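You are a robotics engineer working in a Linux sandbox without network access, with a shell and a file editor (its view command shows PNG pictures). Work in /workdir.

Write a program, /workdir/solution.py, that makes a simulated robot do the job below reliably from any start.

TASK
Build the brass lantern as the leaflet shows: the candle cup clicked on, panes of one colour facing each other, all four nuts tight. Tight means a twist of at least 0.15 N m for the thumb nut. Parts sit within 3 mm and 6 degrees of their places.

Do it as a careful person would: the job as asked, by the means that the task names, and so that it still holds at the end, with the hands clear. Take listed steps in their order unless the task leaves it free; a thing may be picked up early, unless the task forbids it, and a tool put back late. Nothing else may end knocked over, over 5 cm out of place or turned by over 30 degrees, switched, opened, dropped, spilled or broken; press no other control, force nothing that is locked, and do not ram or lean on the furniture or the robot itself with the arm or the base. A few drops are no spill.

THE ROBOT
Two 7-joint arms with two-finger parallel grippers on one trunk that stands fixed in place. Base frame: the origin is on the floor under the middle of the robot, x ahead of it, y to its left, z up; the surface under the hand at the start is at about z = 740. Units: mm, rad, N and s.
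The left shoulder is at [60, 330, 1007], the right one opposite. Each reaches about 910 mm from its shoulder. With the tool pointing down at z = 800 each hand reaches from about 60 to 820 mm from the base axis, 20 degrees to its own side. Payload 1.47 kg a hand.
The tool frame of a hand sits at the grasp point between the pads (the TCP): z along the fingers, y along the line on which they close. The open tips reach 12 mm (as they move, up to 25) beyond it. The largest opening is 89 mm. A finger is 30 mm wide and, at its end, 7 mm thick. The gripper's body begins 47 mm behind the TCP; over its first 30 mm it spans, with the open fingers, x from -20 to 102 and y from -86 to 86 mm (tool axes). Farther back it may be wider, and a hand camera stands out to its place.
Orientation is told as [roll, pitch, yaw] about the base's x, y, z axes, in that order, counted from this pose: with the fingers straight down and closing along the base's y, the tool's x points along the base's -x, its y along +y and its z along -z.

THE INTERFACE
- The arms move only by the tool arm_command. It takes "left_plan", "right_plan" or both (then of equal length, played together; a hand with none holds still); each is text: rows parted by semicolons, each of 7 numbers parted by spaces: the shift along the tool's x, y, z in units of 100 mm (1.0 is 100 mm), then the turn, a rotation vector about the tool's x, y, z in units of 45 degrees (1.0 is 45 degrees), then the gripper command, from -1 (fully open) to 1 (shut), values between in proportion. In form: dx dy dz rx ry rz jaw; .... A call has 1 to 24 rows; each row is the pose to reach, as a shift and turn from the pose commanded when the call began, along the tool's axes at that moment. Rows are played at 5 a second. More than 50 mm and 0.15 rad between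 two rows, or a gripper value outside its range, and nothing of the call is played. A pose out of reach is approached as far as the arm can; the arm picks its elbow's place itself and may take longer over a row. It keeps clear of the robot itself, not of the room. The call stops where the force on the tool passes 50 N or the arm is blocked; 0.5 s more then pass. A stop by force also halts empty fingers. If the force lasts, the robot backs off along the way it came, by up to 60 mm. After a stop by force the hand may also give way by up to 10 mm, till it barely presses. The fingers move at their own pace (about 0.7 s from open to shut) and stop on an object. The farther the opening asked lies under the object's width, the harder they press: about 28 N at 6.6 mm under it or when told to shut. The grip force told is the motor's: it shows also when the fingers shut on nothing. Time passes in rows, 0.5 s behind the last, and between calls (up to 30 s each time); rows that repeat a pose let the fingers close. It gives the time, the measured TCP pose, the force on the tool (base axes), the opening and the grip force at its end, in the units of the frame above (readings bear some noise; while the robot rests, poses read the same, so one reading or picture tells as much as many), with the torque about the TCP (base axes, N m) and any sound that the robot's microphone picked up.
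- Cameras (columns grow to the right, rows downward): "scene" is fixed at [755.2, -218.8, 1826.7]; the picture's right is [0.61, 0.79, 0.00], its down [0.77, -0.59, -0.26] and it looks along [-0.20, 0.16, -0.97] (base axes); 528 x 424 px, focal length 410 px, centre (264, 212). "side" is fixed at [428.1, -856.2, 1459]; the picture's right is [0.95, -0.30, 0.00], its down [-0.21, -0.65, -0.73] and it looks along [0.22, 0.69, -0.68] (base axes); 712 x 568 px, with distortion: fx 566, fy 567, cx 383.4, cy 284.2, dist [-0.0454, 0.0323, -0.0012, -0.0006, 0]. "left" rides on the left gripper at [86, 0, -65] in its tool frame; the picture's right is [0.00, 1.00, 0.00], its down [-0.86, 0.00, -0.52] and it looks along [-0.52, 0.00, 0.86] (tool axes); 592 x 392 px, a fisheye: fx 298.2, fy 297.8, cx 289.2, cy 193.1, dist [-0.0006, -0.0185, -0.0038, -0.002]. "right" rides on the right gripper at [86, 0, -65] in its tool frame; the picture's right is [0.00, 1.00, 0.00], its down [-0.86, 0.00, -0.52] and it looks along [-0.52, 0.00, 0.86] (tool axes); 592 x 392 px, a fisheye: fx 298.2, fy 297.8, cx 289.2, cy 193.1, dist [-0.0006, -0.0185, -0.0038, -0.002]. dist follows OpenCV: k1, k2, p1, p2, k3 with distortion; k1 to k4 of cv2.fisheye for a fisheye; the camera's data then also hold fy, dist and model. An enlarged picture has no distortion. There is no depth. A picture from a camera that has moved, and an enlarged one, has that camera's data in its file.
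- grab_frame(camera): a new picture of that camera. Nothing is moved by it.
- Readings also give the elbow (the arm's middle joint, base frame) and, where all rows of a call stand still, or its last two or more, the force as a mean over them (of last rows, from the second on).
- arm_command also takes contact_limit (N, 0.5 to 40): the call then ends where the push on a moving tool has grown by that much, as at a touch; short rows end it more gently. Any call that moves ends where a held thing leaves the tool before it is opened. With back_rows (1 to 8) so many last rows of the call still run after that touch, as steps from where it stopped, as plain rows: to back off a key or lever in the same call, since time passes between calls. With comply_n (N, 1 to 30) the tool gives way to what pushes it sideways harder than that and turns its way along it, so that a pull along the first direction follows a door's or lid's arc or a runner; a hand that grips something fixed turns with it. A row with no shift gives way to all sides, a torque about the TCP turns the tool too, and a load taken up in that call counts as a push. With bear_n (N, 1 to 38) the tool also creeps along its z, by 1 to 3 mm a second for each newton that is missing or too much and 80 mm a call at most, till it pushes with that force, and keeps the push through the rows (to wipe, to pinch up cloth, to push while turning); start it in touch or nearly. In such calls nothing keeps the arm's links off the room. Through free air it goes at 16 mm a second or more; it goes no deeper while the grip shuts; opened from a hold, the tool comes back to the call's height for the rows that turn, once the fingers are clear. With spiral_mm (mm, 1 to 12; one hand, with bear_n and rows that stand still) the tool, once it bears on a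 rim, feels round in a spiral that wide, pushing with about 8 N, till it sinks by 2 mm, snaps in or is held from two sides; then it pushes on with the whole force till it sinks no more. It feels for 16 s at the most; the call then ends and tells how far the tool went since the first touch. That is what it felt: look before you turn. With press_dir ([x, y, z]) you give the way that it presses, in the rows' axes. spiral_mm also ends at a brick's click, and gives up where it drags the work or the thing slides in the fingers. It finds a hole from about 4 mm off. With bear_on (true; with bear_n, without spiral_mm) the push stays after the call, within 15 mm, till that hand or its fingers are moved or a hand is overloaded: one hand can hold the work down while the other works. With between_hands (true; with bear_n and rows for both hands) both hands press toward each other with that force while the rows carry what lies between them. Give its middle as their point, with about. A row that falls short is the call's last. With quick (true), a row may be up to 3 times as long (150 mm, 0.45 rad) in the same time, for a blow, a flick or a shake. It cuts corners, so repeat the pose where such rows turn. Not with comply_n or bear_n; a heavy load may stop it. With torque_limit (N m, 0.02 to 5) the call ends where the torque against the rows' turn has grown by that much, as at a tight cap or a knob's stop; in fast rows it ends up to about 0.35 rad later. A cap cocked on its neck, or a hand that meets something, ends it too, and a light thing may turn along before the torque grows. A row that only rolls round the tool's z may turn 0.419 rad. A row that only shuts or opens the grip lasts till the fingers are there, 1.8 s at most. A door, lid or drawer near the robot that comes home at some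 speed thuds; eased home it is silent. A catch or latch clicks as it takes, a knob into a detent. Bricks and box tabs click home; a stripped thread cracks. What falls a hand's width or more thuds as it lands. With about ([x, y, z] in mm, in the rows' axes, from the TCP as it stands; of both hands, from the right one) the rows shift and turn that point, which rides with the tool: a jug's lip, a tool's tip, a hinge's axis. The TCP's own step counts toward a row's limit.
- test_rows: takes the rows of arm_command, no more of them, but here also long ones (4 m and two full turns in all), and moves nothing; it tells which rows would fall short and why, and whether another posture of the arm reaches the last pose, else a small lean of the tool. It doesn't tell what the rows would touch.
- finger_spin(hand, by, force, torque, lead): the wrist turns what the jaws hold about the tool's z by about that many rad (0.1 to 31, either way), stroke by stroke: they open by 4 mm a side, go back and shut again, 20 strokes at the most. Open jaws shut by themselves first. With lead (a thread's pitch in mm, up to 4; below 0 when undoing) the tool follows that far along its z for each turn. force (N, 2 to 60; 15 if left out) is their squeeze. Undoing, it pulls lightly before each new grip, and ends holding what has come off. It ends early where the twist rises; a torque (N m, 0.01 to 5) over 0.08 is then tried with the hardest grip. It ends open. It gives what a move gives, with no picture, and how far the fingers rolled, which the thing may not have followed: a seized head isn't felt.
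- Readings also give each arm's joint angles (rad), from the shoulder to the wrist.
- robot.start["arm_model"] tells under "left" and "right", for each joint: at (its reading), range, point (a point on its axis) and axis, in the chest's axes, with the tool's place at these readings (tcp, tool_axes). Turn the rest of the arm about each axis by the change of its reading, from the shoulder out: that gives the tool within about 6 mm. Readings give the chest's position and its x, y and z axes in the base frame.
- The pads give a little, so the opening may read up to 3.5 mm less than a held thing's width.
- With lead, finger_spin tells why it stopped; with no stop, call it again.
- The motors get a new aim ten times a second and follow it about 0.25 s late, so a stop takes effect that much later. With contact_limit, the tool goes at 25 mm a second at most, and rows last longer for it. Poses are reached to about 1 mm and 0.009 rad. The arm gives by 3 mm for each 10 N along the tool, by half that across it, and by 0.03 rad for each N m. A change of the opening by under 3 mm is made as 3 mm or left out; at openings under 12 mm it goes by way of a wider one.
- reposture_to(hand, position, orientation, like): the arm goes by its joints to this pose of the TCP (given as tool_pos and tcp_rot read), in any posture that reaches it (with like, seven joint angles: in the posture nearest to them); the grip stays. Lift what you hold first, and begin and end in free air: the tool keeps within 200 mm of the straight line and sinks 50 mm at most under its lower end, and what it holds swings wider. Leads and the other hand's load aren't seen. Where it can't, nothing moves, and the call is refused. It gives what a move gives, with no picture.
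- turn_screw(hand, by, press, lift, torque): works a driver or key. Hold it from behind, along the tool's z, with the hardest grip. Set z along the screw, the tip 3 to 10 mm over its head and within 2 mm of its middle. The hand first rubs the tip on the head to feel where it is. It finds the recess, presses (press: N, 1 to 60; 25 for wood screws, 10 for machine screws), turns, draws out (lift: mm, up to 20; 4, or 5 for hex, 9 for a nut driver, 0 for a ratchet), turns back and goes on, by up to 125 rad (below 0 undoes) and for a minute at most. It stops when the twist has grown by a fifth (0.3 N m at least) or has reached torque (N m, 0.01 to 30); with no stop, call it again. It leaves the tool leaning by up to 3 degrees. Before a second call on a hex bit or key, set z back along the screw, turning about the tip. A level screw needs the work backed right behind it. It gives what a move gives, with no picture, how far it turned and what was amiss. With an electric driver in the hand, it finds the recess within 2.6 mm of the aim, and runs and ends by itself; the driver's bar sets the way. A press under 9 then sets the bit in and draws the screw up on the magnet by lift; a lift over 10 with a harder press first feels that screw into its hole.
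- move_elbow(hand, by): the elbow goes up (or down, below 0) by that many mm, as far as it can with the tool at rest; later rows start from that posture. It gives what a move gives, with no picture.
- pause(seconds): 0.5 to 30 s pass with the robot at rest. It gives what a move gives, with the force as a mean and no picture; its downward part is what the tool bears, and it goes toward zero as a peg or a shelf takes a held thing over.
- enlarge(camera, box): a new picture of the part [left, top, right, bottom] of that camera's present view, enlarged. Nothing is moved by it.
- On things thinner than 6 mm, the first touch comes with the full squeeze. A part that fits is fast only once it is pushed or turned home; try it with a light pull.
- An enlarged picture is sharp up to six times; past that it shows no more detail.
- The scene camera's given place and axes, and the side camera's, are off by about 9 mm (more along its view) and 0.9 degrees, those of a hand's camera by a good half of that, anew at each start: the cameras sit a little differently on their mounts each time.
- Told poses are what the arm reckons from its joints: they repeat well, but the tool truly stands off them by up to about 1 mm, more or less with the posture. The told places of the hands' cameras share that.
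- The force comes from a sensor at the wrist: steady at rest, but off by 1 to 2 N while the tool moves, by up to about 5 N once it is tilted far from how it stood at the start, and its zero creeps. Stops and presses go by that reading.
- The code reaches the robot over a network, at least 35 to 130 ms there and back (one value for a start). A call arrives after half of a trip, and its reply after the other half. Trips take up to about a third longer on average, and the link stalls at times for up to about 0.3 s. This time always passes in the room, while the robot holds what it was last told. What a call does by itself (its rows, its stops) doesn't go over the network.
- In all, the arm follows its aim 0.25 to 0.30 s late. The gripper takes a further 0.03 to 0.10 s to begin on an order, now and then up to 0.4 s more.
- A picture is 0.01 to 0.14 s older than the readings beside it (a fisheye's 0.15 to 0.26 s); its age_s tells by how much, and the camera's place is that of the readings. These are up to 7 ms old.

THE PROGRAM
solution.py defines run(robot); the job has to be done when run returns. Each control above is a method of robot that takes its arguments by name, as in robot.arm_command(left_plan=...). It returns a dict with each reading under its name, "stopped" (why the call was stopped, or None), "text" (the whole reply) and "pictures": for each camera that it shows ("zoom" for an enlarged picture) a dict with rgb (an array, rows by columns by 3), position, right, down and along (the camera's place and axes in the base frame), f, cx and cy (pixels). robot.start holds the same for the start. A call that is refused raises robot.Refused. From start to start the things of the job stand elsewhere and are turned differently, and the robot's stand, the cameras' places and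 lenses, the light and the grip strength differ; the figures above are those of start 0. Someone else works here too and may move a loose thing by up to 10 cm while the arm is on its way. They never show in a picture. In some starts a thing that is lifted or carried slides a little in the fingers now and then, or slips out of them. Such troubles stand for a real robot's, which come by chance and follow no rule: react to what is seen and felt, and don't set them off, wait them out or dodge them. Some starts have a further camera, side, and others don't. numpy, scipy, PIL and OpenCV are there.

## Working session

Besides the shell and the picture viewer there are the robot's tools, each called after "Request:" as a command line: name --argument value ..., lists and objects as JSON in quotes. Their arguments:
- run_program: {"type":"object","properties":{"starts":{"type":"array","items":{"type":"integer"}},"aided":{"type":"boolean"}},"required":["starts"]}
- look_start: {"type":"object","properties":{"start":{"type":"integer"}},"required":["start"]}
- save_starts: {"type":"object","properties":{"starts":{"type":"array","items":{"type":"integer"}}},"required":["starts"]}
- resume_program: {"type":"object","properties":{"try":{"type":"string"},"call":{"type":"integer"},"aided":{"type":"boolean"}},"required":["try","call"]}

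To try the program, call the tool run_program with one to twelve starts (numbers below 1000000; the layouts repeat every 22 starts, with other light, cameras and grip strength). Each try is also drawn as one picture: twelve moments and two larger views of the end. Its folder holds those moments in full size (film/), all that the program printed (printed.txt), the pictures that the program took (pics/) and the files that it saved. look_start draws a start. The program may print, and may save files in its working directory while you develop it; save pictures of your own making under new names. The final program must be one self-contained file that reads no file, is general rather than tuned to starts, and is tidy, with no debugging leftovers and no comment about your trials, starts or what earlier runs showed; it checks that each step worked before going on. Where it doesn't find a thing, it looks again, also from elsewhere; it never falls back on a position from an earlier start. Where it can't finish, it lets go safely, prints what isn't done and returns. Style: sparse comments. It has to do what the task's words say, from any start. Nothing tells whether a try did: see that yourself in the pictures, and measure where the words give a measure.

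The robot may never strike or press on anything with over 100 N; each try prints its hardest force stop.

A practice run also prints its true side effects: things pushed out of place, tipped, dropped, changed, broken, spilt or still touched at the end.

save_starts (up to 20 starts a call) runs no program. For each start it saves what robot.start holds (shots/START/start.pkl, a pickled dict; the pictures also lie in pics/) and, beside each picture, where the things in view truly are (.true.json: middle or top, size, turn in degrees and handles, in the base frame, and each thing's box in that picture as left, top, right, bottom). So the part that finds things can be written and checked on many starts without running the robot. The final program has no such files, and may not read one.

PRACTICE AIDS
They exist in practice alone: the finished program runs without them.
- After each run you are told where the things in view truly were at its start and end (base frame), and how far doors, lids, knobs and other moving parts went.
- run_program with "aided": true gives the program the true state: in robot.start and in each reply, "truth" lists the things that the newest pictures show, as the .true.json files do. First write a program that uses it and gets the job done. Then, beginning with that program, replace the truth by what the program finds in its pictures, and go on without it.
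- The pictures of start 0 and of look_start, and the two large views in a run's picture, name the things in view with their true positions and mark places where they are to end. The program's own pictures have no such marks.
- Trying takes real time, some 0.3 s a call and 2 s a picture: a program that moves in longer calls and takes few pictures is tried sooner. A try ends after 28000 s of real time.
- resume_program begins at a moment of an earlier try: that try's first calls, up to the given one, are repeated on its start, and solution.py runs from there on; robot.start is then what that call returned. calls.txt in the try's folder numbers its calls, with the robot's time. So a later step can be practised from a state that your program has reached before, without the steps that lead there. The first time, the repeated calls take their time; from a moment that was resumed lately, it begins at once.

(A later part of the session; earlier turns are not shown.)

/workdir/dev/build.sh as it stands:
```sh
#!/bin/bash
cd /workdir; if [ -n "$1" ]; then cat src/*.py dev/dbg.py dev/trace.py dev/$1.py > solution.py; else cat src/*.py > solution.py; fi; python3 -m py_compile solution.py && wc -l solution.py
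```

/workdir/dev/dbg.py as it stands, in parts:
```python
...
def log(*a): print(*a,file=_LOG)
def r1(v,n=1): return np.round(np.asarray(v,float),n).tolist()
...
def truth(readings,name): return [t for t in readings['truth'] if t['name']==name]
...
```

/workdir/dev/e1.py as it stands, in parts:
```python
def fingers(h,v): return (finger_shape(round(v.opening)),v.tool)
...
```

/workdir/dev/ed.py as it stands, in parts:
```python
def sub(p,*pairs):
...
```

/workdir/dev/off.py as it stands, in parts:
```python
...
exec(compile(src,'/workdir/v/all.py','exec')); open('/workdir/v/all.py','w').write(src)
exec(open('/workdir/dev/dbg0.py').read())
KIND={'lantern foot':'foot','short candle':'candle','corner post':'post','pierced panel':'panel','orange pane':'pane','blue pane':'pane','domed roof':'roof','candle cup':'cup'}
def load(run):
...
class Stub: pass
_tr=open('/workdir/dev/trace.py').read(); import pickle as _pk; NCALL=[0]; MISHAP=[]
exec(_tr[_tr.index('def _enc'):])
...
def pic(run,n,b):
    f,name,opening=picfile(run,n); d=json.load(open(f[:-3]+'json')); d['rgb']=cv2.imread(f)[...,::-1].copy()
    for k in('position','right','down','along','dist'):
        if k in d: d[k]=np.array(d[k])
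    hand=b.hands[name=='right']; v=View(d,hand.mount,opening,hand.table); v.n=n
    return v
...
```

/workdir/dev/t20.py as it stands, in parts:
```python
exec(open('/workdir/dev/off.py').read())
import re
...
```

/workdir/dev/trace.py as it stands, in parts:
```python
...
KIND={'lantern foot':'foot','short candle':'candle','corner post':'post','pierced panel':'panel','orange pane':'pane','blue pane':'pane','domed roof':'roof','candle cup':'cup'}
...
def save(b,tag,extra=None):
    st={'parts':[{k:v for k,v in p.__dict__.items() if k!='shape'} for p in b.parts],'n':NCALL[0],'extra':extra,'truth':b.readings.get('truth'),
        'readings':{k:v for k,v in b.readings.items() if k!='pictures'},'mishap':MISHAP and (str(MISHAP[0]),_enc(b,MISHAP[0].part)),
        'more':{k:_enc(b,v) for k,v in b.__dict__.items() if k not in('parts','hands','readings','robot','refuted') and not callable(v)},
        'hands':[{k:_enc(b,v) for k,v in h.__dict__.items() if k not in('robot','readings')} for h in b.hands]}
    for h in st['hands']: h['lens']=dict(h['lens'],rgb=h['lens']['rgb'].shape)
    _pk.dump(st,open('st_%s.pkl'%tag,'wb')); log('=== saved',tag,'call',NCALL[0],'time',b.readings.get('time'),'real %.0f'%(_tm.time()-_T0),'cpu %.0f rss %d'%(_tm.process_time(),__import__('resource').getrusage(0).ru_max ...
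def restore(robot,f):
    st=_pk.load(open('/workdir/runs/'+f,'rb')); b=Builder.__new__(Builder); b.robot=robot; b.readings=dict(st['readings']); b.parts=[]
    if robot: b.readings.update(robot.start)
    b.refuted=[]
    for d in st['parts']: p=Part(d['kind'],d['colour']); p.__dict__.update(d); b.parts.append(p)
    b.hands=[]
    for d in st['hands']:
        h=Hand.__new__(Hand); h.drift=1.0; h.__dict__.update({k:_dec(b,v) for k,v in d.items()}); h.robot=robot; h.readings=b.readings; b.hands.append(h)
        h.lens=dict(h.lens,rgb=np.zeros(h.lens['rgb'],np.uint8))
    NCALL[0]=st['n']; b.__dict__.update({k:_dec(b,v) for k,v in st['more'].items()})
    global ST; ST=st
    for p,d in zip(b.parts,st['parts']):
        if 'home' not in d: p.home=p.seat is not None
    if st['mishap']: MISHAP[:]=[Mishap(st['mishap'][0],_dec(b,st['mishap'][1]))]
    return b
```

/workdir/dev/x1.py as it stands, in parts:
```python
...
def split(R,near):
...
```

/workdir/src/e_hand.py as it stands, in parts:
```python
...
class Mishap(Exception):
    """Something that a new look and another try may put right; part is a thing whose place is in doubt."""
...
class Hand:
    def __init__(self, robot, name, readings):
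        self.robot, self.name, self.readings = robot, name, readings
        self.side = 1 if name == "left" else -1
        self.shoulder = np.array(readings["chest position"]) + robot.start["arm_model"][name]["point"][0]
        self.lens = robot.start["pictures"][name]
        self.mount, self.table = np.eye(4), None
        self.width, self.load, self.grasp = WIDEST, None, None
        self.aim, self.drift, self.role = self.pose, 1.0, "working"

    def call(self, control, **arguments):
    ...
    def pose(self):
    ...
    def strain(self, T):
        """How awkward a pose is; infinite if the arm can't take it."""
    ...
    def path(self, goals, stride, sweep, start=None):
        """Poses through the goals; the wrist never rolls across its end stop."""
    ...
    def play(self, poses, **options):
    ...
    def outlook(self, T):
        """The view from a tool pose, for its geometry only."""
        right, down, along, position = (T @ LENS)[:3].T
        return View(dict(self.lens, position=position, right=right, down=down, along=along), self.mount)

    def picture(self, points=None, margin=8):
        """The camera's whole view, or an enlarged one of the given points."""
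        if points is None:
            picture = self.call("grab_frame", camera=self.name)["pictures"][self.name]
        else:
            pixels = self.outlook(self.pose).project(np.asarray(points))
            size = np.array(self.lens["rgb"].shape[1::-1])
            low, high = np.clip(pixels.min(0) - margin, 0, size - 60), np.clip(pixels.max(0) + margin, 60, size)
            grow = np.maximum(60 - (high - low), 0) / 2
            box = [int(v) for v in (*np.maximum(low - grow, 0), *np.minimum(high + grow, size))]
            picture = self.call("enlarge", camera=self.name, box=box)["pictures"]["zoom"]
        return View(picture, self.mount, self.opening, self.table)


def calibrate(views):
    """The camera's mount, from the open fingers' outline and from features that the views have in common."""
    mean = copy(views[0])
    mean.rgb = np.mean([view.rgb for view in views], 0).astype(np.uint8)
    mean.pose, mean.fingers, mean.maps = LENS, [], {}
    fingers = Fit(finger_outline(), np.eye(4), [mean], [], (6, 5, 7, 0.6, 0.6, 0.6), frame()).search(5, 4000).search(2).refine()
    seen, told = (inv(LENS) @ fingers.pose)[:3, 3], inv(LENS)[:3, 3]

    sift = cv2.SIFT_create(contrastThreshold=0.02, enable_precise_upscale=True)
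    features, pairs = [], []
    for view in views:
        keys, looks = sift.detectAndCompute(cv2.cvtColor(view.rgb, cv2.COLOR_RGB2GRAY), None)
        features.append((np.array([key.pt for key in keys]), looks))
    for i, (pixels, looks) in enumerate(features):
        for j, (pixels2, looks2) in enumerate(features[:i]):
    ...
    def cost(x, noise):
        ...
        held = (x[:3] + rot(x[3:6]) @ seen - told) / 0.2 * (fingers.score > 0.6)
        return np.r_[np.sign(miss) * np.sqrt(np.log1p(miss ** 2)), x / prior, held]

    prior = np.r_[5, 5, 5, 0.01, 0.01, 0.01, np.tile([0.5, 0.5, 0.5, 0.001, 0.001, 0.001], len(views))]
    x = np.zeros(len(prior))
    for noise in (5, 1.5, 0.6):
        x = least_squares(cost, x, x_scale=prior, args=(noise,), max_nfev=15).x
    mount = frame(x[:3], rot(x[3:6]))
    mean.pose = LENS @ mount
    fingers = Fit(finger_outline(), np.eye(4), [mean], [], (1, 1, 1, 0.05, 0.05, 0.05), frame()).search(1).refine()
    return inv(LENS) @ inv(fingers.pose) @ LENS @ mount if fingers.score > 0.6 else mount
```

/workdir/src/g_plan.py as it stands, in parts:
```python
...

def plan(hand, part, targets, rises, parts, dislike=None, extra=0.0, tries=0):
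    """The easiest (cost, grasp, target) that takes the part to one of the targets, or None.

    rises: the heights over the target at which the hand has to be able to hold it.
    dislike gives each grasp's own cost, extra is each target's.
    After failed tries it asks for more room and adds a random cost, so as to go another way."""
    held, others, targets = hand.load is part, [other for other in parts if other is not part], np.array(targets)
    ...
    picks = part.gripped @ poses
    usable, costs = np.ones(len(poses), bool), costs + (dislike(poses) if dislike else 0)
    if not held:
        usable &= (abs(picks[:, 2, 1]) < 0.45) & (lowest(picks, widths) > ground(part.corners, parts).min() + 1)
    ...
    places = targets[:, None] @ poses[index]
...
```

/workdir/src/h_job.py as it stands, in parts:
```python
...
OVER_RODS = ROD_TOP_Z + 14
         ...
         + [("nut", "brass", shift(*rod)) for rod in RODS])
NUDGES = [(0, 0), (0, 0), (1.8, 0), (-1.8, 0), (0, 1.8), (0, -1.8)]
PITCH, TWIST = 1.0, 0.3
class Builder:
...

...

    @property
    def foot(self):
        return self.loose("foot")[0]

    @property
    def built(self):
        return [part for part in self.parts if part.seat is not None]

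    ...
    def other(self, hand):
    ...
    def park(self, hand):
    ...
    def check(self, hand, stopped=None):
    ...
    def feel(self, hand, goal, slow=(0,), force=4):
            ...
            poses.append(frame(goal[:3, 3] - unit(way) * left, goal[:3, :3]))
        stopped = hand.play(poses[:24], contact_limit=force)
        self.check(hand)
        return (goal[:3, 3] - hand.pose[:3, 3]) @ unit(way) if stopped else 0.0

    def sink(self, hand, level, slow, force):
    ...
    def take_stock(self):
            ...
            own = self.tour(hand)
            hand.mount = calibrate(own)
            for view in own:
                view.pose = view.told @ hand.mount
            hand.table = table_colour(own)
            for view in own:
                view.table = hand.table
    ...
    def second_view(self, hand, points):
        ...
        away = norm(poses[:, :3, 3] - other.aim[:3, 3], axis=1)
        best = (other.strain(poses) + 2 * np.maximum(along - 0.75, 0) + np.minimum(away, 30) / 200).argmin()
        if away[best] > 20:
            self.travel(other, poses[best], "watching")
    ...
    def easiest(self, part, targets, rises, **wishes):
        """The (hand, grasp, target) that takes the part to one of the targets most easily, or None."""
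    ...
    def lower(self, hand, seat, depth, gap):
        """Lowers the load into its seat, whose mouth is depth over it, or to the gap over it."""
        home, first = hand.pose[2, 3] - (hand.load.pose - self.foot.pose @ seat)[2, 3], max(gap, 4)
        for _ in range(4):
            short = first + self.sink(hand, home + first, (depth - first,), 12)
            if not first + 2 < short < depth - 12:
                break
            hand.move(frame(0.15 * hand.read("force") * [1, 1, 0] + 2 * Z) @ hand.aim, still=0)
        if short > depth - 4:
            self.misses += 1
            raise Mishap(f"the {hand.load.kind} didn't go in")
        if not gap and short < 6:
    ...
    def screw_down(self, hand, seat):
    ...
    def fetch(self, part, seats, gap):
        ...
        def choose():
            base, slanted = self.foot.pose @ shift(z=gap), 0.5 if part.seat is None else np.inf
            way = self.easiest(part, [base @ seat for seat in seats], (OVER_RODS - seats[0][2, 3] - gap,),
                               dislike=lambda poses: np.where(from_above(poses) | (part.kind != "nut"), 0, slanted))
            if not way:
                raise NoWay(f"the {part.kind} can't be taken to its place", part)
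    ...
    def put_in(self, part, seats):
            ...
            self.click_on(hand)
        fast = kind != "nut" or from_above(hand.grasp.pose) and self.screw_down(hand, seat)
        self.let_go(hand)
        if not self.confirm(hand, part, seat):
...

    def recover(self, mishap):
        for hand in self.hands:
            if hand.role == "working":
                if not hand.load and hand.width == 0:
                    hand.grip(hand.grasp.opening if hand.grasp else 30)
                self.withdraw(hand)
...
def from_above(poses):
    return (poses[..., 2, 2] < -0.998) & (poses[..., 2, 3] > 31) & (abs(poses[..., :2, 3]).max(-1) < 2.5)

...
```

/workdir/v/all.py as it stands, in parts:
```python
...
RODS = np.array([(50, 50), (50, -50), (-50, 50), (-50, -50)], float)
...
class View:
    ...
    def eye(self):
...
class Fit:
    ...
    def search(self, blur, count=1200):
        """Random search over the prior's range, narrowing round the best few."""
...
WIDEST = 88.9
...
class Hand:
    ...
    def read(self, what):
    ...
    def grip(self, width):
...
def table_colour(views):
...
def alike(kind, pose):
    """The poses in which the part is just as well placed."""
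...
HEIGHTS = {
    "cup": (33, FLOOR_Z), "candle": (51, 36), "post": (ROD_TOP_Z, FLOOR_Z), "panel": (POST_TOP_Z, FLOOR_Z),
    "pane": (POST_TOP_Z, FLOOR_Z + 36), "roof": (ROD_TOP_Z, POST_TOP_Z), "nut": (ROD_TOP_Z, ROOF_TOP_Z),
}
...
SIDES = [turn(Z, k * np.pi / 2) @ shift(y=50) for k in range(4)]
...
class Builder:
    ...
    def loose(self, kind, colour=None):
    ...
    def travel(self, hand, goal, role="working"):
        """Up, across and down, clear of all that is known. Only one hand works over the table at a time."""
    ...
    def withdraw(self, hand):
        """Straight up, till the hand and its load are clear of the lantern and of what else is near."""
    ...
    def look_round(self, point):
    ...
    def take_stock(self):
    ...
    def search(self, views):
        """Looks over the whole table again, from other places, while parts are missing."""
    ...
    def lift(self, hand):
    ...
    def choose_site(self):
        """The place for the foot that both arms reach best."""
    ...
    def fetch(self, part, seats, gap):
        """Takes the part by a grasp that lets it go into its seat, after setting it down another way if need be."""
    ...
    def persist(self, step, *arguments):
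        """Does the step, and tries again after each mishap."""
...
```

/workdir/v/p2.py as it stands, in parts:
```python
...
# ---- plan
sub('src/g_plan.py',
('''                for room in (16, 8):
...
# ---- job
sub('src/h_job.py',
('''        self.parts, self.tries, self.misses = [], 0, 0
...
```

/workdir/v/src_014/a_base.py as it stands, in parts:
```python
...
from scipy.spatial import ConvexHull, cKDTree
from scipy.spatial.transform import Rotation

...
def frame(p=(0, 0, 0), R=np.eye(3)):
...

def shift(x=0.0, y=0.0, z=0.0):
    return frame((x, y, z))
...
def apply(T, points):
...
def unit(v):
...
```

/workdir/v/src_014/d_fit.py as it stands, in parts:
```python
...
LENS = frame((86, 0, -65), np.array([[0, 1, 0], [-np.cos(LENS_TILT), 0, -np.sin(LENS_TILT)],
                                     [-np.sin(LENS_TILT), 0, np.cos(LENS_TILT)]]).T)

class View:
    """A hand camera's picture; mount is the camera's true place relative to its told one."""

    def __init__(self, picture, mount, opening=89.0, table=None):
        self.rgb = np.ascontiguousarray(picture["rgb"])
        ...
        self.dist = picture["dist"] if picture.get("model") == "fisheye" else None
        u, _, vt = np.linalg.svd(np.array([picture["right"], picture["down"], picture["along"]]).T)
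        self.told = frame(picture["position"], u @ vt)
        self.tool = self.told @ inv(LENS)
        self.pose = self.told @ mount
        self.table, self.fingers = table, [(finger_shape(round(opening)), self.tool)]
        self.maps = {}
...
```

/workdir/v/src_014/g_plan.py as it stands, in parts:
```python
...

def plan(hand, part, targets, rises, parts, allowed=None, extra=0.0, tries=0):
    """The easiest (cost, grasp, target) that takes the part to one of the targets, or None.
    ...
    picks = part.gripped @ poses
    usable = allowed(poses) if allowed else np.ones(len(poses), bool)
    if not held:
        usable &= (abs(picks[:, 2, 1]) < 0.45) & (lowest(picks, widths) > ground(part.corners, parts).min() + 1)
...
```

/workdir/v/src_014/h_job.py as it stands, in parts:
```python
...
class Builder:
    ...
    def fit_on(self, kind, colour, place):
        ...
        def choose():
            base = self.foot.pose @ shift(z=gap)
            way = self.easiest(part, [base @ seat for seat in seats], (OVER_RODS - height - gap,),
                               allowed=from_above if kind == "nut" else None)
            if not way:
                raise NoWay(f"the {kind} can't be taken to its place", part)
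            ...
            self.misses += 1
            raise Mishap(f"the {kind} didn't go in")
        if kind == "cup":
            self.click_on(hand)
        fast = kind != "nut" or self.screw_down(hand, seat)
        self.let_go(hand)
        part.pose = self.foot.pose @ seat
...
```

```bash
cd /workdir; ls runs | tr '\n' ' '; echo; grep -H "^mishap" runs/01[2-6]*/printed.txt | sed 's/runs\///; s/\/printed.txt//' | cut -c1-150
```

```text
002_start1 003_start1 004_start1 005_start1 006_start0 006_start12 006_start14 006_start17 006_start2 006_start6 007_start0 007_start1 007_start6 008_start0 008_start1 008_start3 008_start6 009_start0 009_start1 009_start2 009_start6 010_start6 011_start6 012_start6 013_start0 013_start2 013_start3 013_start4 014_start10 014_start11 014_start2 014_start4 014_start5 014_start7 014_start8 014_start9 015_start7 016_start11 016_start12 016_start2 016_start4 016_start5 016_start7 016_start8 016_start9 017_start7 
013_start2:mishap 60 173s the fingers missed the nut
013_start2:mishap 119 319s the fingers met something beside the nut
013_start2:mishap 134 352s the fingers met something beside the nut
013_start2:mishap 149 386s the fingers met something beside the nut
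013_start2:mishap 164 420s the fingers met something beside the nut
013_start2:mishap 179 454s the fingers met something beside the nut
013_start2:mishap 194 488s the fingers met something beside the nut
013_start2:mishap 209 522s the fingers met something beside the nut
013_start2:mishap 224 556s the fingers met something beside the nut
013_start2:mishap 370 817s the panel slipped out of the fingers
013_start2:mishap 380 833s the panel can't be gripped
013_start2:mishap 389 860s the panel can't be gripped
013_start2:mishap 399 887s the panel can't be gripped
013_start2:mishap 409 914s the panel can't be gripped
013_start2:mishap 419 942s the panel can't be gripped
013_start2:mishap 429 970s the panel can't be gripped
013_start2:mishap 439 997s the panel can't be gripped
013_start2:mishap 468 1059s the panel is not home
013_start3:mishap 307 576s the roof didn't go in
013_start4:mishap 358 745s the pane is not where it was
013_start4:mishap 366 759s the pane can't be gripped
013_start4:mishap 376 782s the pane can't be gripped
013_start4:mishap 386 804s the pane can't be gripped
013_start4:mishap 396 825s the pane can't be gripped
013_start4:mishap 406 847s the pane can't be gripped
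013_start4:mishap 416 869s the pane can't be gripped
013_start4:mishap 426 891s the pane can't be gripped
013_start4:mishap 436 912s the pane can't be gripped
014_start11:mishap 182 352s the left hand was stopped: fell short
014_start11:mishap 183 353s the left hand was stopped: fell short
014_start11:mishap 184 354s the left hand was stopped: fell short
014_start11:mishap 185 355s the left hand was stopped: fell short
014_start11:mishap 186 356s the left hand was stopped: fell short
014_start11:mishap 187 357s the left hand was stopped: fell short
014_start11:mishap 188 358s the left hand was stopped: fell short
014_start11:mishap 189 359s the left hand was stopped: fell short
014_start11:mishap 190 360s the left hand was stopped: fell short
014_start2:mishap 70 154s the candle didn't go in
014_start2:mishap 247 457s the pane can't be gripped
014_start2:mishap 256 477s the pane can't be gripped
014_start2:mishap 265 497s the pane can't be gripped
014_start2:mishap 274 517s the pane can't be gripped
014_start2:mishap 283 538s the pane can't be gripped
014_start2:mishap 292 558s the pane can't be gripped
014_start2:mishap 301 578s the pane can't be gripped
014_start2:mishap 310 599s the pane can't be gripped
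014_start2:mishap 319 620s the pane can't be gripped
014_start4:mishap 300 544s the roof didn't go in
014_start4:mishap 350 625s the nut met something on its way down
014_start4:mishap 351 627s the nut can't be gripped
014_start4:mishap 360 649s the nut can't be gripped
014_start4:mishap 369 670s the nut can't be gripped
014_start4:mishap 378 691s the nut can't be gripped
014_start4:mishap 387 712s the nut can't be gripped
014_start4:mishap 396 733s the nut can't be gripped
014_start4:mishap 405 754s the nut can't be gripped
014_start4:mishap 414 775s the nut can't be gripped
014_start4:mishap 423 796s the nut can't be gripped
014_start4:mishap 432 816s the nut can't be gripped
014_start4:mishap 441 837s the nut can't be gripped
014_start4:mishap 451 858s the nut can't be gripped
014_start4:mishap 460 878s the nut can't be gripped
014_start4:mishap 470 900s the nut can't be gripped
014_start4:mishap 480 922s the nut can't be gripped
014_start4:mishap 489 942s the nut can't be gripped
014_start4:mishap 498 961s the nut can't be gripped
014_start5:mishap 37 101s the cup is not where it was
014_start5:mishap 47 125s the cup is not where it was
014_start5:mishap 58 154s the cup is not where it was
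014_start5:mishap 69 181s the cup is not where it was
014_start5:mishap 80 206s the cup is not where it was
014_start5:mishap 91 232s the cup is not where it was
014_start5:mishap 101 254s the cup is not where it was
014_start5:mishap 113 284s the cup is not where it was
014_start5:mishap 123 305s the cup is not where it was
014_start7:mishap 79 167s the candle didn't go in
014_start7:mishap 88 180s the candle didn't go in
014_start7:mishap 97 193s the candle didn't go in
014_start7:mishap 196 344s the panel is not home
014_start7:mishap 200 354s the panel is not where it was
014_start7:mishap 227 410s the panel is not home
014_start7:mishap 230 419s the panel is not where it was
014_start7:mishap 256 462s the panel is not home
014_start7:mishap 259 471s the panel is not where it was
014_start7:mishap 268 485s the panel can't be gripped
014_start7:mishap 277 505s the panel can't be gripped
014_start7:mishap 286 525s the panel can't be gripped
014_start8:mishap 73 176s the fingers missed the nut
014_start8:mishap 204 398s the panel slipped out of the fingers
014_start8:mishap 272 520s the fingers missed the panel
014_start8:mishap 296 562s the pane can't be gripped
014_start8:mishap 304 578s the pane can't be gripped
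014_start8:mishap 313 599s the pane can't be gripped
014_start8:mishap 322 620s the pane can't be gripped
014_start8:mishap 331 641s the pane can't be gripped
014_start8:mishap 340 662s the pane can't be gripped
014_start8:mishap 349 683s the pane can't be gripped
014_start8:mishap 358 704s the pane can't be gripped
014_start8:mishap 367 724s the pane can't be gripped
014_start9:mishap 37 105s the nut slipped out of the fingers
014_start9:mishap 195 370s the panel slipped out of the fingers
014_start9:mishap 205 388s the panel can't be gripped
014_start9:mishap 214 409s the panel can't be gripped
014_start9:mishap 223 429s the panel can't be gripped
014_start9:mishap 232 449s the panel can't be gripped
014_start9:mishap 241 469s the panel can't be gripped
014_start9:mishap 250 490s the panel can't be gripped
014_start9:mishap 259 510s the panel can't be gripped
014_start9:mishap 268 530s the panel can't be gripped
016_start11:mishap 407 730s the right hand was stopped: fell short
016_start11:mishap 408 731s the right hand was stopped: fell short
016_start11:mishap 409 732s the right hand was stopped: fell short
016_start11:mishap 410 733s the right hand was stopped: fell short
016_start11:mishap 411 734s the right hand was stopped: fell short
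016_start11:mishap 412 735s the right hand was stopped: fell short
016_start11:mishap 413 736s the right hand was stopped: fell short
016_start11:mishap 414 736s the right hand was stopped: fell short
016_start11:mishap 415 737s the right hand was stopped: fell short
016_start12:mishap 84 201s the candle didn't go in
016_start12:mishap 93 214s the candle didn't go in
016_start12:mishap 102 228s the candle didn't go in
016_start12:mishap 172 338s the post slipped out of the fingers
016_start12:mishap 377 676s the nut slipped out of the fingers
016_start12:mishap 469 849s the nut didn't go in
016_start12:mishap 477 866s the nut didn't go in
016_start12:mishap 486 888s the nut didn't go in
016_start12:mishap 536 974s the nut didn't go in
016_start2:mishap 239 438s the pane slipped out of the fingers
016_start2:mishap 250 459s the pane can't be gripped
016_start2:mishap 259 480s the pane can't be gripped
016_start2:mishap 268 501s the pane can't be gripped
016_start2:mishap 277 521s the pane can't be gripped
016_start2:mishap 286 542s the pane can't be gripped
016_start2:mishap 295 562s the pane can't be gripped
016_start2:mishap 304 582s the pane can't be gripped
016_start2:mishap 313 603s the pane can't be gripped
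016_start4:mishap 379 662s the lantern is not where it was
016_start4:mishap 423 744s the lantern is not where it was
016_start4:mishap 424 745s the right hand was stopped: fell short
016_start4:mishap 425 746s the right hand was stopped: fell short
016_start4:mishap 426 747s the right hand was stopped: fell short
016_start4:mishap 427 748s the right hand was stopped: fell short
016_start4:mishap 428 748s the right hand was stopped: fell short
016_start4:mishap 429 749s the right hand was stopped: fell short
016_start4:mishap 430 750s the right hand was stopped: fell short
016_start4:mishap 431 751s the right hand was stopped: fell short
016_start4:mishap 433 753s the right hand was stopped: fell short
016_start4:mishap 434 754s the right hand was stopped: fell short
016_start4:mishap 435 754s the right hand was stopped: fell short
016_start4:mishap 436 755s the right hand was stopped: fell short
016_start4:mishap 437 756s the right hand was stopped: fell short
016_start4:mishap 438 757s the right hand was stopped: fell short
016_start4:mishap 439 758s the right hand was stopped: fell short
016_start4:mishap 440 758s the right hand was stopped: fell short
016_start4:mishap 441 759s the right hand was stopped: fell short
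016_start4:mishap 443 761s the right hand was stopped: fell short
016_start5:mishap 321 572s the nut is not where it was
016_start5:mishap 341 613s the nut didn't go in
016_start5:mishap 347 621s the nut didn't go in
016_start5:mishap 353 629s the nut didn't go in
016_start5:mishap 452 794s the nut can't be gripped
016_start7:mishap 80 179s the candle didn't go in
016_start7:mishap 89 193s the candle didn't go in
016_start7:mishap 98 206s the candle didn't go in
016_start7:mishap 241 429s the panel is not where it was
016_start7:mishap 308 523s the pane didn't enter its grooves
016_start7:mishap 316 530s the pane didn't enter its grooves
016_start7:mishap 324 537s the pane didn't enter its grooves
016_start7:mishap 352 574s the pane didn't enter its grooves
016_start7:mishap 360 581s the pane didn't enter its grooves
016_start7:mishap 368 588s the pane didn't enter its grooves
016_start7:mishap 396 623s the pane didn't enter its grooves
016_start7:mishap 407 633s the pane didn't enter its grooves
016_start7:mishap 415 639s the pane didn't enter its grooves
016_start7:mishap 493 770s the nut didn't go in
016_start7:mishap 533 841s the nut didn't go in
016_start7:mishap 545 857s the nut is not in its place
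016_start7:mishap 556 889s the nut is not where it was
016_start7:mishap 564 904s the nut can't be gripped
016_start7:mishap 580 961s the nut is not where it was
016_start7:mishap 593 992s the nut can't be gripped
016_start7:mishap 602 1022s the nut can't be gripped
016_start7:mishap 614 1066s the nut is not where it was
016_start7:mishap 622 1079s the nut can't be gripped
```

```bash
cd /workdir; for r in 013_start2:370 013_start4:358 014_start2:247 014_start8:204 014_start8:296 014_start9:195 014_start9:37 016_start2:239 016_start12:172 016_start12:377; do d=${r%:*}; n=${r#*:}; echo "== $r"; grep -B4 "^MISHAP $n " runs/$d/log.txt | cut -c1-210; done; ls runs/016_start2 | head -30
```

```text
== 013_start2:370
  #368 812s/1303 l arm_c n1  -> [540.2, 250.1, 799.6] F[-0.9, 0.1, 0.0] T[-0.01, -0.02, 0.03] op3.2/25.2 q[0.1, 0.7, -1.5] 
  take -> ('left', '[-0.0, 0.0, 48.6] R[0.0, 180.0, 0.0]') 18.8s
  #369 814s/1305 l arm_c n3  -> [539.7, 249.5, 835.3] F[-0.2, 0.4, -1.2] T[-0.06, -0.03, -0.01] op3.2/25.1 q[0.0, 0.7, -1.5] 
  #370 817s/1311 l arm_c n14  -> [519.7, 25.7, 952.8] F[-0.3, 0.2, -0.9] T[-0.02, -0.05, -0.02] op1.5/23.9 q[-0.0, 1.1, -1.2] 
MISHAP 370 try 1 the panel slipped out of the fingers
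== 013_start4:358
  #357 745s/1329 r arm_c n15  -> [685.5, -174.0, 873.3] F[-0.1, -0.3, 0.5] T[0.02, -0.02, -0.02] op18.7/0.0 q[0.1, 1.1, 1.0] 
  !! sight the pane is not where it was
  sight pane [685.9, -174.1, 740.6] R[0.4, 0.3, 134.8] scores [0.2] truth d[-27.9, -26.1, 34.6] yaw -45.0 tilt 90 z[740.0, 743.0]
  !! take the pane is not where it was
MISHAP 358 try 1 the pane is not where it was
== 014_start2:247
  !! take the pane can't be taken to its place
  plan left pane [733.6, 355.5, 785.1] None 0.2s
  plan right pane [733.6, 355.5, 785.1] None 0.0s
  !! take the pane can't be gripped
MISHAP 247 try 1 the pane can't be gripped
== 014_start8:204
  feel -> 0.0 1.4s
  #203 396s/433 l arm_c n1  -> [553.8, 208.3, 791.3] F[1.5, 0.2, 0.5] T[-0.01, -0.06, 0.04] op3.1/25.0 q[0.1, 0.7, -1.5] 
  take -> ('left', '[-0.0, 0.0, 42.6] R[0.0, 180.0, 0.0]') 11.8s
  #204 398s/434 l arm_c n3  -> [553.5, 207.7, 825.9] F[-0.2, 0.0, 0.3] T[-0.01, -0.02, -0.02] op0.0/22.7 q[0.1, 0.8, -1.5] ['stopped in row 3 (left hand): the held thing left the tool; the commanded pose is now
MISHAP 204 try 1 the panel slipped out of the fingers
== 014_start8:296
  !! take the pane can't be taken to its place
  plan left pane [617.9, 323.3, 786.3] None 0.5s
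  plan right pane [617.9, 323.3, 786.3] None 0.1s
  !! take the pane can't be gripped
MISHAP 296 try 1 the pane can't be gripped
== 014_start9:195
  #193 366s/443 l arm_c n1  -> [613.6, 177.6, 793.6] F[2.8, 0.0, -0.5] T[0.04, -0.06, -0.08] op3.2/25.6 q[0.3, 0.8, -1.5] 
  take -> ('left', '[-0.0, 0.0, 42.6] R[0.0, 180.0, 0.0]') 13.9s
  #194 367s/444 l arm_c n3  -> [612.6, 177.5, 828.4] F[0.5, -0.5, -1.1] T[0.07, 0.07, -0.01] op3.2/25.2 q[0.3, 0.9, -1.4] 
  #195 370s/448 l arm_c n15  -> [586.4, 129.5, 962.5] F[0.7, 0.1, -0.5] T[-0.01, 0.1, -0.01] op0.0/22.7 q[0.2, 1.2, -0.5] ['heard: thud', 'stopped in row 13 (left hand): the held thing left the tool; the comman
MISHAP 195 try 1 the panel slipped out of the fingers
== 014_start9:37
  #35 101s/121 r arm_c n1  -> [513.7, -410.0, 781.1] F[0.5, -0.7, 0.0] T[0.07, -0.04, 0.04] op24.5/27.4 q[1.2, 0.6, 1.0] 
  take -> ('right', '[-15.6, 0.0, 31.0] R[-90.7, 90.7, -52.4]') 28.6s
  #36 102s/122 r arm_c n3  -> [514.1, -410.2, 815.8] F[0.5, -0.5, -0.7] T[0.07, 0.02, 0.05] op24.5/28.3 q[1.1, 0.6, 1.1] 
  #37 105s/126 r arm_c n22  -> [518.8, -454.3, 830.9] F[0.3, -0.2, 0.1] T[0.03, 0.01, 0.04] op0.0/16.0 q[1.0, 0.9, 0.3] ['stopped in row 11 (right hand): the held thing left the tool; the commanded pose is now 
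MISHAP 37 try 1 the nut slipped out of the fingers
== 016_start2:239
  #237 434s/706 l arm_c n1  -> [613.5, 363.7, 820.2] F[-0.5, 0.1, -0.1] T[0.0, -0.02, -0.01] op3.2/25.4 q[0.3, 0.5, -0.4, 1.9, 0.3, 0.8, 1.2]  e[0.2, -0.5, -0.4][-0.11, 0.01, -0.0]
  take -> ('left', '[0.0, -0.0, 72.6] R[180.0, 0.0, 0.0]') 10.6s
  #238 435s/708 l arm_c n3  -> [613.5, 364.0, 855.3] F[-0.1, 0.2, -0.2] T[-0.04, -0.01, -0.01] op3.2/25.0 q[0.3, 0.4, -0.5, 1.8, 0.2, 0.9, 1.3]  e[0.2, -0.2, -0.3][-0.11, 0.01, -0.0]
  #239 438s/712 l arm_c n19  -> [587.5, 268.8, 993.4] F[-0.1, 0.2, -0.3] T[-0.04, 0.0, -0.01] op0.0/23.1 q[0.4, 0.2, -0.3, 1.7, 0.1, 1.2, 0.6] ['heard: thud', 'stopped in row 14 (left hand): the held thing left
MISHAP 239 try 1 the pane slipped out of the fingers
== 016_start12:172
  #170 336s/550 r arm_c n1  -> [719.6, -176.6, 855.1] F[0.2, -0.7, 0.3] T[0.09, 0.03, 0.01] op18.0/28.0 q[0.2, 0.8, 0.0, 1.3, -0.0, 1.0, 0.2]  e[0.1, -0.1, -0.4][-0.05, 0.14, 0.25]
  take -> ('right', '[-8.4, -0.0, 106.7] R[-124.7, 124.7, -5.4]') 8.7s
  #171 337s/552 r arm_c n3  -> [719.8, -176.2, 891.3] F[0.3, -0.5, 0.1] T[0.09, 0.07, 0.01] op15.5/2.1 q[0.2, 0.7, 0.0, 1.2, -0.0, 1.1, 0.2]  e[0.3, 0.3, 0.8][0.07, 0.03, 0.26]
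  #172 338s/553 r arm_c n19  -> [719.5, -176.6, 898.7] F[0.1, -0.3, 0.4] T[0.07, 0.03, 0.01] op0.0/21.5 q[0.2, 0.7, 0.0, 1.2, -0.0, 1.1, 0.2] ['stopped in row 1 (right hand): the held thing left the tool; the c
MISHAP 172 try 1 the post slipped out of the fingers
== 016_start12:377
  #375 671s/1106 r arm_c n1  -> [545.1, -273.3, 779.9] F[-0.1, -0.2, 0.7] T[0.05, 0.06, 0.02] op32.8/28.4 q[0.1, 0.4, -0.0, 2.2, 0.0, 0.6, -1.0]  e[-0.5, 0.4, 0.0][0.12, 0.04, -0.01]
  take -> ('right', '[-0.0, 16.5, 17.6] R[0.0, -127.3, 127.3]') 15.1s
  #376 672s/1108 r arm_c n3  -> [545.3, -273.7, 815.3] F[0.4, 0.2, 0.0] T[-0.02, 0.07, 0.02] op32.8/27.8 q[0.1, 0.3, -0.0, 2.2, 0.0, 0.7, -1.0]  e[-0.3, -0.0, 0.4][0.12, 0.04, -0.01]
  #377 676s/1116 r arm_c n17  -> [601.2, -324.2, 807.5] F[0.1, 0.2, 0.8] T[-0.01, 0.03, 0.02] op0.0/22.7 q[0.3, 0.5, -0.3, 1.9, 0.2, 0.8, 0.2] ['stopped in row 17 (right hand): the held thing left the tool; the
MISHAP 377 try 1 the nut slipped out of the fingers
calls.txt
d028_nut.jpg
d034_load0.jpg
d049_cup.jpg
d057_load0.jpg
d057_load1.jpg
d068_confirm0.jpg
d068_confirm1.jpg
d070_candle.jpg
d077_load0.jpg
d077_load1.jpg
d087_confirm0.jpg
d087_confirm1.jpg
d089_post.jpg
d096_load0.jpg
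d096_load1.jpg
d103_confirm0.jpg
d103_confirm1.jpg
d105_post.jpg
d112_load0.jpg
d112_load1.jpg
d119_confirm0.jpg
d119_confirm1.jpg
d121_post.jpg
d128_load0.jpg
d128_load1.jpg
d135_confirm0.jpg
d135_confirm1.jpg
d137_post.jpg
d144_load0.jpg
```

```bash
cd /workdir; cp -r src v/src_017; grep -h "plan " runs/016_start*/log.txt | grep -v None | python3 -c "
import sys,re,numpy as np,collections
d=collections.defaultdict(list)
for l in sys.stdin:
    k=l.split()[2]; m=re.findall(r'\[[^\]]*\]',l); z=eval(m[-1]); c=float(re.search(r'cost ([\d.]+)',l).group(1)); d[k].append((round(np.degrees(np.arccos(min(1,-z[2])))),c))
for k,v in d.items(): print(k,sorted(collections.Counter(5*round(a/5) for a,_ in v).items()))
"; grep -h "RELERR" runs/016_start{7,2}/log.txt | cut -c1-70 | head -30
```

```text
cup [(0, 12), (10, 3)]
candle [(0, 9), (10, 7), (20, 3), (30, 1)]
post [(0, 28), (10, 5), (20, 3), (30, 6), (40, 14), (50, 1), (70, 1)]
panel [(0, 42)]
pane [(0, 39), (20, 1), (30, 6), (40, 1), (50, 2)]
roof [(10, 7)]
nut [(0, 50), (10, 2), (20, 2), (30, 8), (40, 4), (50, 13), (60, 17), (70, 4), (80, 4)]
  RELERR cup [-0.5, -0.6, -0.0] tilt 0 est 0.6
  RELERR candle [-0.0, 0.4, -0.7] tilt 1 est 0.3
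  RELERR candle [0.3, 0.3, -1.1] tilt 1 est 0.6
  RELERR candle [-0.5, 0.3, -0.9] tilt 1 est 0.7
  RELERR candle [0.1, 0.1, -0.6] tilt 1 est 0.1
  RELERR post [0.2, 0.9, 0.7] tilt 0 est 0.4
  RELERR post [0.0, 0.1, -0.1] tilt 0 est 0.1
  RELERR post [-0.3, 0.4, 0.3] tilt 0 est 0.3
  RELERR post [-0.0, -0.0, -0.6] tilt 0 est 0.0
  RELERR panel [0.5, -0.1, 0.8] tilt 0 est 0.2
  RELERR panel [-0.2, 0.3, 0.9] tilt 0 est 0.1
  RELERR panel [0.2, -0.7, 0.7] tilt 0 est 0.1
  RELERR panel [-0.0, -0.5, 1.2] tilt 0 est 0.3
  RELERR panel [0.7, -0.3, 1.2] tilt 0 est 0.3
  RELERR panel [0.1, -0.0, 0.7] tilt 0 est 0.4
  RELERR panel [0.2, 0.4, 0.2] tilt 0 est 0.2
  RELERR panel [0.4, 0.4, -0.0] tilt 0 est 0.5
  RELERR pane [0.6, -0.4, -0.2] tilt 0 est 0.5
  RELERR pane [0.0, -0.2, 0.2] tilt 0 est 0.3
  RELERR pane [-0.7, -0.7, -0.4] tilt 0 est 0.4
  RELERR pane [-0.4, -0.3, -0.2] tilt 0 est 0.5
  RELERR pane [0.1, -0.7, -0.6] tilt 1 est 0.2
  RELERR pane [-0.3, -0.4, 0.1] tilt 1 est 0.3
  RELERR pane [-0.0, 0.0, 0.3] tilt 1 est 0.2
  RELERR pane [0.3, -0.0, 0.4] tilt 1 est 0.4
  RELERR pane [-0.5, -0.5, 0.3] tilt 1 est 0.2
  RELERR pane [-0.2, 0.1, -0.2] tilt 1 est 0.5
  RELERR pane [0.6, -0.5, 0.2] tilt 0 est 0.3
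  RELERR pane [0.1, -0.7, 0.1] tilt 0 est 0.2
  RELERR pane [1.1, -0.8, -0.7] tilt 0 est 0.1
```

```bash
cd /workdir; cat > v/p1.py <<'E'
import sys; sys.path.insert(0,'/workdir/dev')
from ed import *
sub('src/a_base.py',('''def shift(x=0.0''','''def rigid(T):
    u, _, vt = np.linalg.svd(T[:3, :3])
    return frame(T[:3, 3], u @ vt)


def shift(x=0.0'''))
sub('src/d_fit.py',('''class View:
    """A hand camera's picture; mount is the camera's true place relative to its told one."""

    def __init__(self, picture, mount, opening=89.0, table=None):''','''def told_pose(picture):
    return rigid(frame(picture["position"], np.array([picture["right"], picture["down"], picture["along"]]).T))


class View:
    """A hand camera's picture; lens is the camera's told pose on the tool, mount its true one relative to that."""

    def __init__(self, picture, lens, mount, opening=89.0, table=None):'''),
('''        u, _, vt = np.linalg.svd(np.array([picture["right"], picture["down"], picture["along"]]).T)
        self.told = frame(picture["position"], u @ vt)
        self.tool = self.told @ inv(LENS)
        self.pose = self.told @ mount
''','''        self.told = told_pose(picture)
        self.tool, self.pose = self.told @ inv(lens), self.told @ mount
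'''))
sub('src/e_hand.py',('''        self.lens = robot.start["pictures"][name]
''','''        self.camera = robot.start["pictures"][name]
        self.lenses = [inv(self.pose) @ told_pose(self.camera)]
'''),
('''    @property
    def in_hand(self):''','''    @property
    def lens(self):
        return rigid(np.mean(self.lenses, 0))

    @property
    def in_hand(self):'''),
('''(T @ LENS)[:3].T
        return View(dict(self.lens, position=position, right=right, down=down, along=along), self.mount)''',
'''(T @ LENS)[:3].T
        return View(dict(self.camera, position=position, right=right, down=down, along=along), LENS, self.mount)'''),
('''            picture = self.call("grab_frame", camera=self.name)["pictures"][self.name]
''','''            picture = self.call("grab_frame", camera=self.name)["pictures"][self.name]
'''),
('self.lens["rgb"]','self.camera["rgb"]'),
('''        return View(picture, self.mount, self.opening, self.table)''','''        self.lenses.append(inv(self.pose) @ told_pose(picture))
        return View(picture, self.lens, self.mount, self.opening, self.table)'''),
('def calibrate(views):','def calibrate(views, lens):'),
('mean.pose, mean.fingers, mean.maps = LENS,','mean.pose, mean.fingers, mean.maps = lens,'),
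('seen, told = (inv(LENS) @ fingers.pose)[:3, 3], inv(LENS)[:3, 3]','seen, told = (inv(lens) @ fingers.pose)[:3, 3], inv(lens)[:3, 3]'),
('mean.pose = LENS @ mount','mean.pose = lens @ mount'),
('inv(LENS) @ inv(fingers.pose) @ LENS @ mount','inv(lens) @ inv(fingers.pose) @ lens @ mount'))
sub('src/h_job.py',('calibrate(own)','calibrate(own, hand.lens)'),
('''            for view in own:
                view.pose = view.told @ hand.mount
            hand.table = table_colour(own)
''','''            for view in own:
                view.pose = view.told @ hand.mount
            hand.table = table_colour(own)
'''),
('NUDGES = [(0, 0), (0, 0), (1.8, 0), (-1.8, 0), (0, 1.8), (0, -1.8)]','NUDGES = [(0, 0), (0, 0), (1.3, 0), (-1.3, 0), (0, 1.3), (0, -1.3)]'),
('''        stopped = hand.play(poses[:24], contact_limit=force)
        self.check(hand)
        return (goal[:3, 3] - hand.pose[:3, 3]) @ unit(way) if stopped else 0.0''','''        hand.play(poses[:24], contact_limit=force)
        self.check(hand)
        return (goal[:3, 3] - hand.pose[:3, 3]) @ unit(way)'''),
('''        home, first = hand.pose[2, 3] - (hand.load.pose - self.foot.pose @ seat)[2, 3], max(gap, 4)
        for _ in range(4):
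            short = first + self.sink(hand, home + first, (depth - first,), 12)
            if not first + 2 < short < depth - 12:
                break
''','''        home, kind = hand.pose[2, 3] - (hand.load.pose - self.foot.pose @ seat)[2, 3], hand.load.kind
        first = gap or {"nut": 5, "candle": 2}.get(kind, 4)
        for _ in range(4):
            short = first + self.sink(hand, home + first, (depth - first,), 20 if kind == "candle" else 12)
            if not first + 3 < short < depth - 4 or kind == "nut":
                break
'''),
('''            raise Mishap(f"the {hand.load.kind} didn't go in")''','''            raise Mishap(f"the {kind} didn't go in")'''),
('''        best = (other.strain(poses) + 2 * np.maximum(along - 0.75, 0) + np.minimum(away, 30) / 200).argmin()
''','''        spines = [apply(T, np.outer(np.arange(0, 301, 50), -Z)) for T in (hand.aim, *poses)]
        apart = np.array([cdist(spines[0], spine).min() for spine in spines[1:]])
        best = (other.strain(poses) + 2 * np.maximum(along - 0.75, 0) + np.minimum(away, 30) / 200
                + np.maximum(240 - apart, 0) / 40).argmin()
'''),
('''            base, slanted = self.foot.pose @ shift(z=gap), 0.5 if part.seat is None else np.inf
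            way = self.easiest(part, [base @ seat for seat in seats], (OVER_RODS - seats[0][2, 3] - gap,),
                               dislike=lambda poses: np.where(from_above(poses) | (part.kind != "nut"), 0, slanted))
''','''            base = self.foot.pose @ shift(z=gap)
            way = self.easiest(part, [base @ seat for seat in seats], (OVER_RODS - seats[0][2, 3] - gap,),
                               allowed=from_above if part.kind == "nut" else lambda poses: poses[:, 2, 2] < -0.7)
'''),
('''        fast = kind != "nut" or from_above(hand.grasp.pose) and self.screw_down(hand, seat)
''','''        fast = kind != "nut" or self.screw_down(hand, seat)
'''),
('''    def recover(self, mishap):
        for hand in self.hands:
            if hand.role == "working":''','''    def recover(self, mishap):
        for hand in sorted(self.hands, key=lambda hand: hand.role == "working"):
            if hand.role == "watching" and self.tries > 2:
                self.park(hand)
            if hand.role == "working":'''),
('''    return (poses[..., 2, 2] < -0.998) & (poses[..., 2, 3] > 31) & (abs(poses[..., :2, 3]).max(-1) < 2.5)''',
'''    return (poses[:, 2, 2] < -0.998) & (poses[:, 2, 3] > 31) & (abs(poses[:, :2, 3]).max(1) < 2.5)'''))
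sub('src/a_base.py',('from scipy.spatial.transform','from scipy.spatial.distance import cdist\nfrom scipy.spatial.transform'))
sub('src/g_plan.py',('dislike=None, extra','allowed=None, extra'),
("    dislike gives each grasp's own cost, extra is each target's.","    allowed tells which grasps may be used, extra is each target's own cost."),
('''    usable, costs = np.ones(len(poses), bool), costs + (dislike(poses) if dislike else 0)
''','''    usable = allowed(poses) if allowed else np.ones(len(poses), bool)
'''))
sub('dev/trace.py',("h['lens']=dict(h['lens'],rgb=h['lens']['rgb'].shape)","h['camera']=dict(h['camera'],rgb=h['camera']['rgb'].shape)"),
("""        h=Hand.__new__(Hand); h.drift=1.0;""","""        if 'lens' in d: d['camera']=d.pop('lens'); d['lenses']=[LENS]
        h=Hand.__new__(Hand); h.drift=1.0;"""),
("h.lens=dict(h.lens,rgb=np.zeros(h.lens['rgb'],np.uint8))","h.camera=dict(h.camera,rgb=np.zeros(h.camera['rgb'],np.uint8))"))
sub('dev/off.py',("View(d,hand.mount,opening,hand.table)","View(d,hand.lens,hand.mount,opening,hand.table)"))
E
python3 v/p1.py; cat > dev/e6.py <<'E'
def _quick(self,hand,seat):
    hand.load,hand.width=None,hand.grasp.opening; return True
Builder.screw_down=_quick
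_pi=Builder.put_in
def _pq(self,part,seats):
    r=_pi(self,part,seats)
    if part.kind=='nut':
        part.home=True; rise=part.rise; FAKE.append((part,rise)); return True
    return r
FAKE=[]
Builder.put_in=_pq
_fo=Builder.fit_on
def fit_on(self,*a):
    _fo(self,*a)
    for p,r in FAKE: p.rise=r
Builder.fit_on=fit_on
_run=run
def run(robot):
    try: _run(robot)
    except Exception as e:
        log(_tb.format_exc()); print(_tb.format_exc()[-500:])
E
python3 - <<'E'
import json,glob,numpy as np,pickle
d=json.load(open('/workdir/start0/pics/000_left.json')); print({k:v for k,v in d.items()})
t=json.load(open(glob.glob('/workdir/shots/2/*/*scene.true.json')[0] if glob.glob('/workdir/shots/2/*/*scene.true.json') else glob.glob('/workdir/shots/2/*scene.true.json')[0])); print(json.dumps(t)[:1500])
E
```

```text
{'position': [396.7, 111.9, 1108.8], 'right': [-0.0005, 1.0, -0.0003], 'down': [0.8552, 0.0006, 0.5183], 'along': [0.5183, 0.0001, -0.8552], 'f': 298.2, 'cx': 289.2, 'cy': 193.1, 'fy': 297.8, 'dist': [-0.0006, -0.0185, -0.0038, -0.002], 'model': 'fisheye', 'age_s': 0.16}
{"time_s": 0.0, "things": [{"name": "lantern foot", "centre": [679.0, 33.0, 816.0], "size": [140.0, 140.0, 152.0], "yaw": 89.0, "tilt": 0, "foot_top_z": [740.0, 892.0], "box": [182, 191, 253, 269]}, {"name": "short candle", "centre": [685.0, -206.0, 779.0], "size": [21.0, 21.0, 60.0], "yaw": 0.0, "tilt": 0, "foot_top_z": [749.0, 809.0], "box": [266, 160, 274, 175]}, {"name": "corner post", "centre": [720.0, -193.0, 804.0], "size": [18.0, 18.0, 110.0], "yaw": -90.0, "tilt": 0, "foot_top_z": [749.0, 859.0], "box": [252, 147, 262, 172]}, {"name": "pierced panel", "centre": [539.0, 249.0, 767.0], "size": [88.0, 3.0, 36.0], "yaw": -94.0, "tilt": 0, "foot_top_z": [749.0, 785.0], "box": [190, 316, 216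, 343]}, {"name": "orange pane", "centre": [546.0, 369.0, 785.0], "size": [88.0, 3.0, 72.0], "yaw": -94.0, "tilt": 3, "foot_top_z": [749.0, 822.0], "box": [152, 352, 183, 383]}, {"name": "corner post", "centre": [720.0, -127.0, 804.0], "size": [18.0, 18.0, 110.0], "yaw": -90.0, "tilt": 0, "foot_top_z": [749.0, 859.0], "box": [237, 164, 248, 188]}, {"name": "pierced panel", "centre": [605.0, 245.0, 767.0], "size": [88.0, 3.0, 36.0], "yaw": -94.0, "tilt": 0, "foot_top_z": [749.0, 785.0], "box": [172, 298, 199, 325]}, {"name": "blue pane", "centre": [615.0, 364.0, 785.0], "size": [88.0, 3.0, 72.0], "yaw": -94.0, "tilt": 3, "foot_top_z": [749.0, 822.0], "box": [131, 332, 165, 362]}, {"name": "corner post", "centre": [650.0, -127.0, 804.0], "size": [18.0, 18.0, 110.0], "yaw": -90.0, "tilt": 
```

```bash
cd /workdir; cat > dev/inject.py <<'E'

# ---- injected drops (development only)
_rows=Hand.rows
DROP=[None]
def _rw(self,poses):
    r=_rows(self,poses)
    if DROP[0] is not None and self.load:
        rows=r[self.name+'_plan'].split(';'); k=DROP[0]
        if k<len(rows):
            j=np.clip(1-2*(self.grasp.width+14)/WIDEST,-1,1)
            rows=rows[:k+4]; rows+=rows[-1:]*(k+4-len(rows)); n=len(rows)
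            poses[:]=[poses[min(i,len(poses)-1)] for i in range(n)]
            rows=[' '.join(x.split()[:6]+['%.5f'%j]) if i>=k else x for i,x in enumerate(rows)]
            r={self.name+'_plan':';'.join(rows)}; DROP[0]=None; self.dropped=True
        else: DROP[0]-=len(rows)
    return r
Hand.rows=_rw
_play2=Hand.play
def _pl2(self,poses,**k):
    poses=list(poses); self.dropped=False; r=_play2(self,poses,**k)
    if self.dropped:
        log('  INJECTED drop of',self.load.kind,r1(self.pose[:3,3])); self.grip(0); return 'the held thing left the tool'
    return r
Hand.play=_pl2
E
cat > dev/e8.py <<'E'
exec(open('/workdir/dev/inject.py').read())
import os
def run(robot):
  try:
    b=Builder(robot); rng=np.random.default_rng(int(os.getcwd().split('start')[-1]))
    b.take_stock(); b.choose_site(); b.persist(b.fetch_foot)
    TR={}
    todo=[('pane','blue',SIDES[0]),('post','dark',shift(*RODS[0])),('panel','brass',SIDES[1]),('candle','white',np.eye(4)),('pane','orange',SIDES[3]),('cup','brass',np.eye(4)),('panel','brass',SIDES[2]),('roof','brass',np.eye(4))]
    for i,(kind,colour,place) in enumerate(todo):
      try:
        c=b.loose(kind,colour)
        if not c: continue
        part=c[rng.integers(len(c))]; seats=alike(kind,shift(z=HEIGHTS[kind][1])@place)
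        hand,seat=b.fetch(part,seats,0); goal=b.foot.pose@shift(z=OVER_RODS-seat[2,3])@seat@hand.grasp.pose
        DROP[0]=int(rng.integers(1,17)); log('DROP at row',DROP[0])
        try:
            b.lift(hand); b.travel(hand,goal); hand.play([hand.aim]*20); b.check(hand)
        except Mishap as m: pass
        DROP[0]=None; hand.load=None; hand.grip(30); b.withdraw(hand); b.parts.remove(part); truth=[]
        _p0=Hand.picture
        def _p1(self,*a,**k):
            v=_p0(self,*a,**k); truth.extend(self.readings.get('truth',[])); return v
        Hand.picture=_p1
        views=b.look_round(part.middle); Hand.picture=_p0
        save(b,'drop%d'%i,dict(views=[v.n for v in views],kind=kind,colour=colour,at=part.middle,truth=truth))
        odd={tuple(t['centre']):t for t in truth if KIND.get(t['name'])==kind and t['name'].split()[0] in(colour,'corner','pierced','short','candle','domed') and all(norm(p.middle-t['centre'])>6 for p in b.parts)}
        print(kind,r1(part.middle,0),'->',[(t['centre'],t['yaw'],t['tilt'],t['foot_top_z']) for t in odd.values()][-2:])
      except Mishap as m:
        print(kind,'mishap',m); DROP[0]=None
        for h in b.hands:
            if h.load: b.parts.remove(h.load); h.load=None; h.grip(60)
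        b.recover(Mishap(''))
  except Exception as e:
    log(_tb.format_exc()); print(_tb.format_exc()[-500:])
E
dev/build.sh e8
```

```text
2015 solution.py
```

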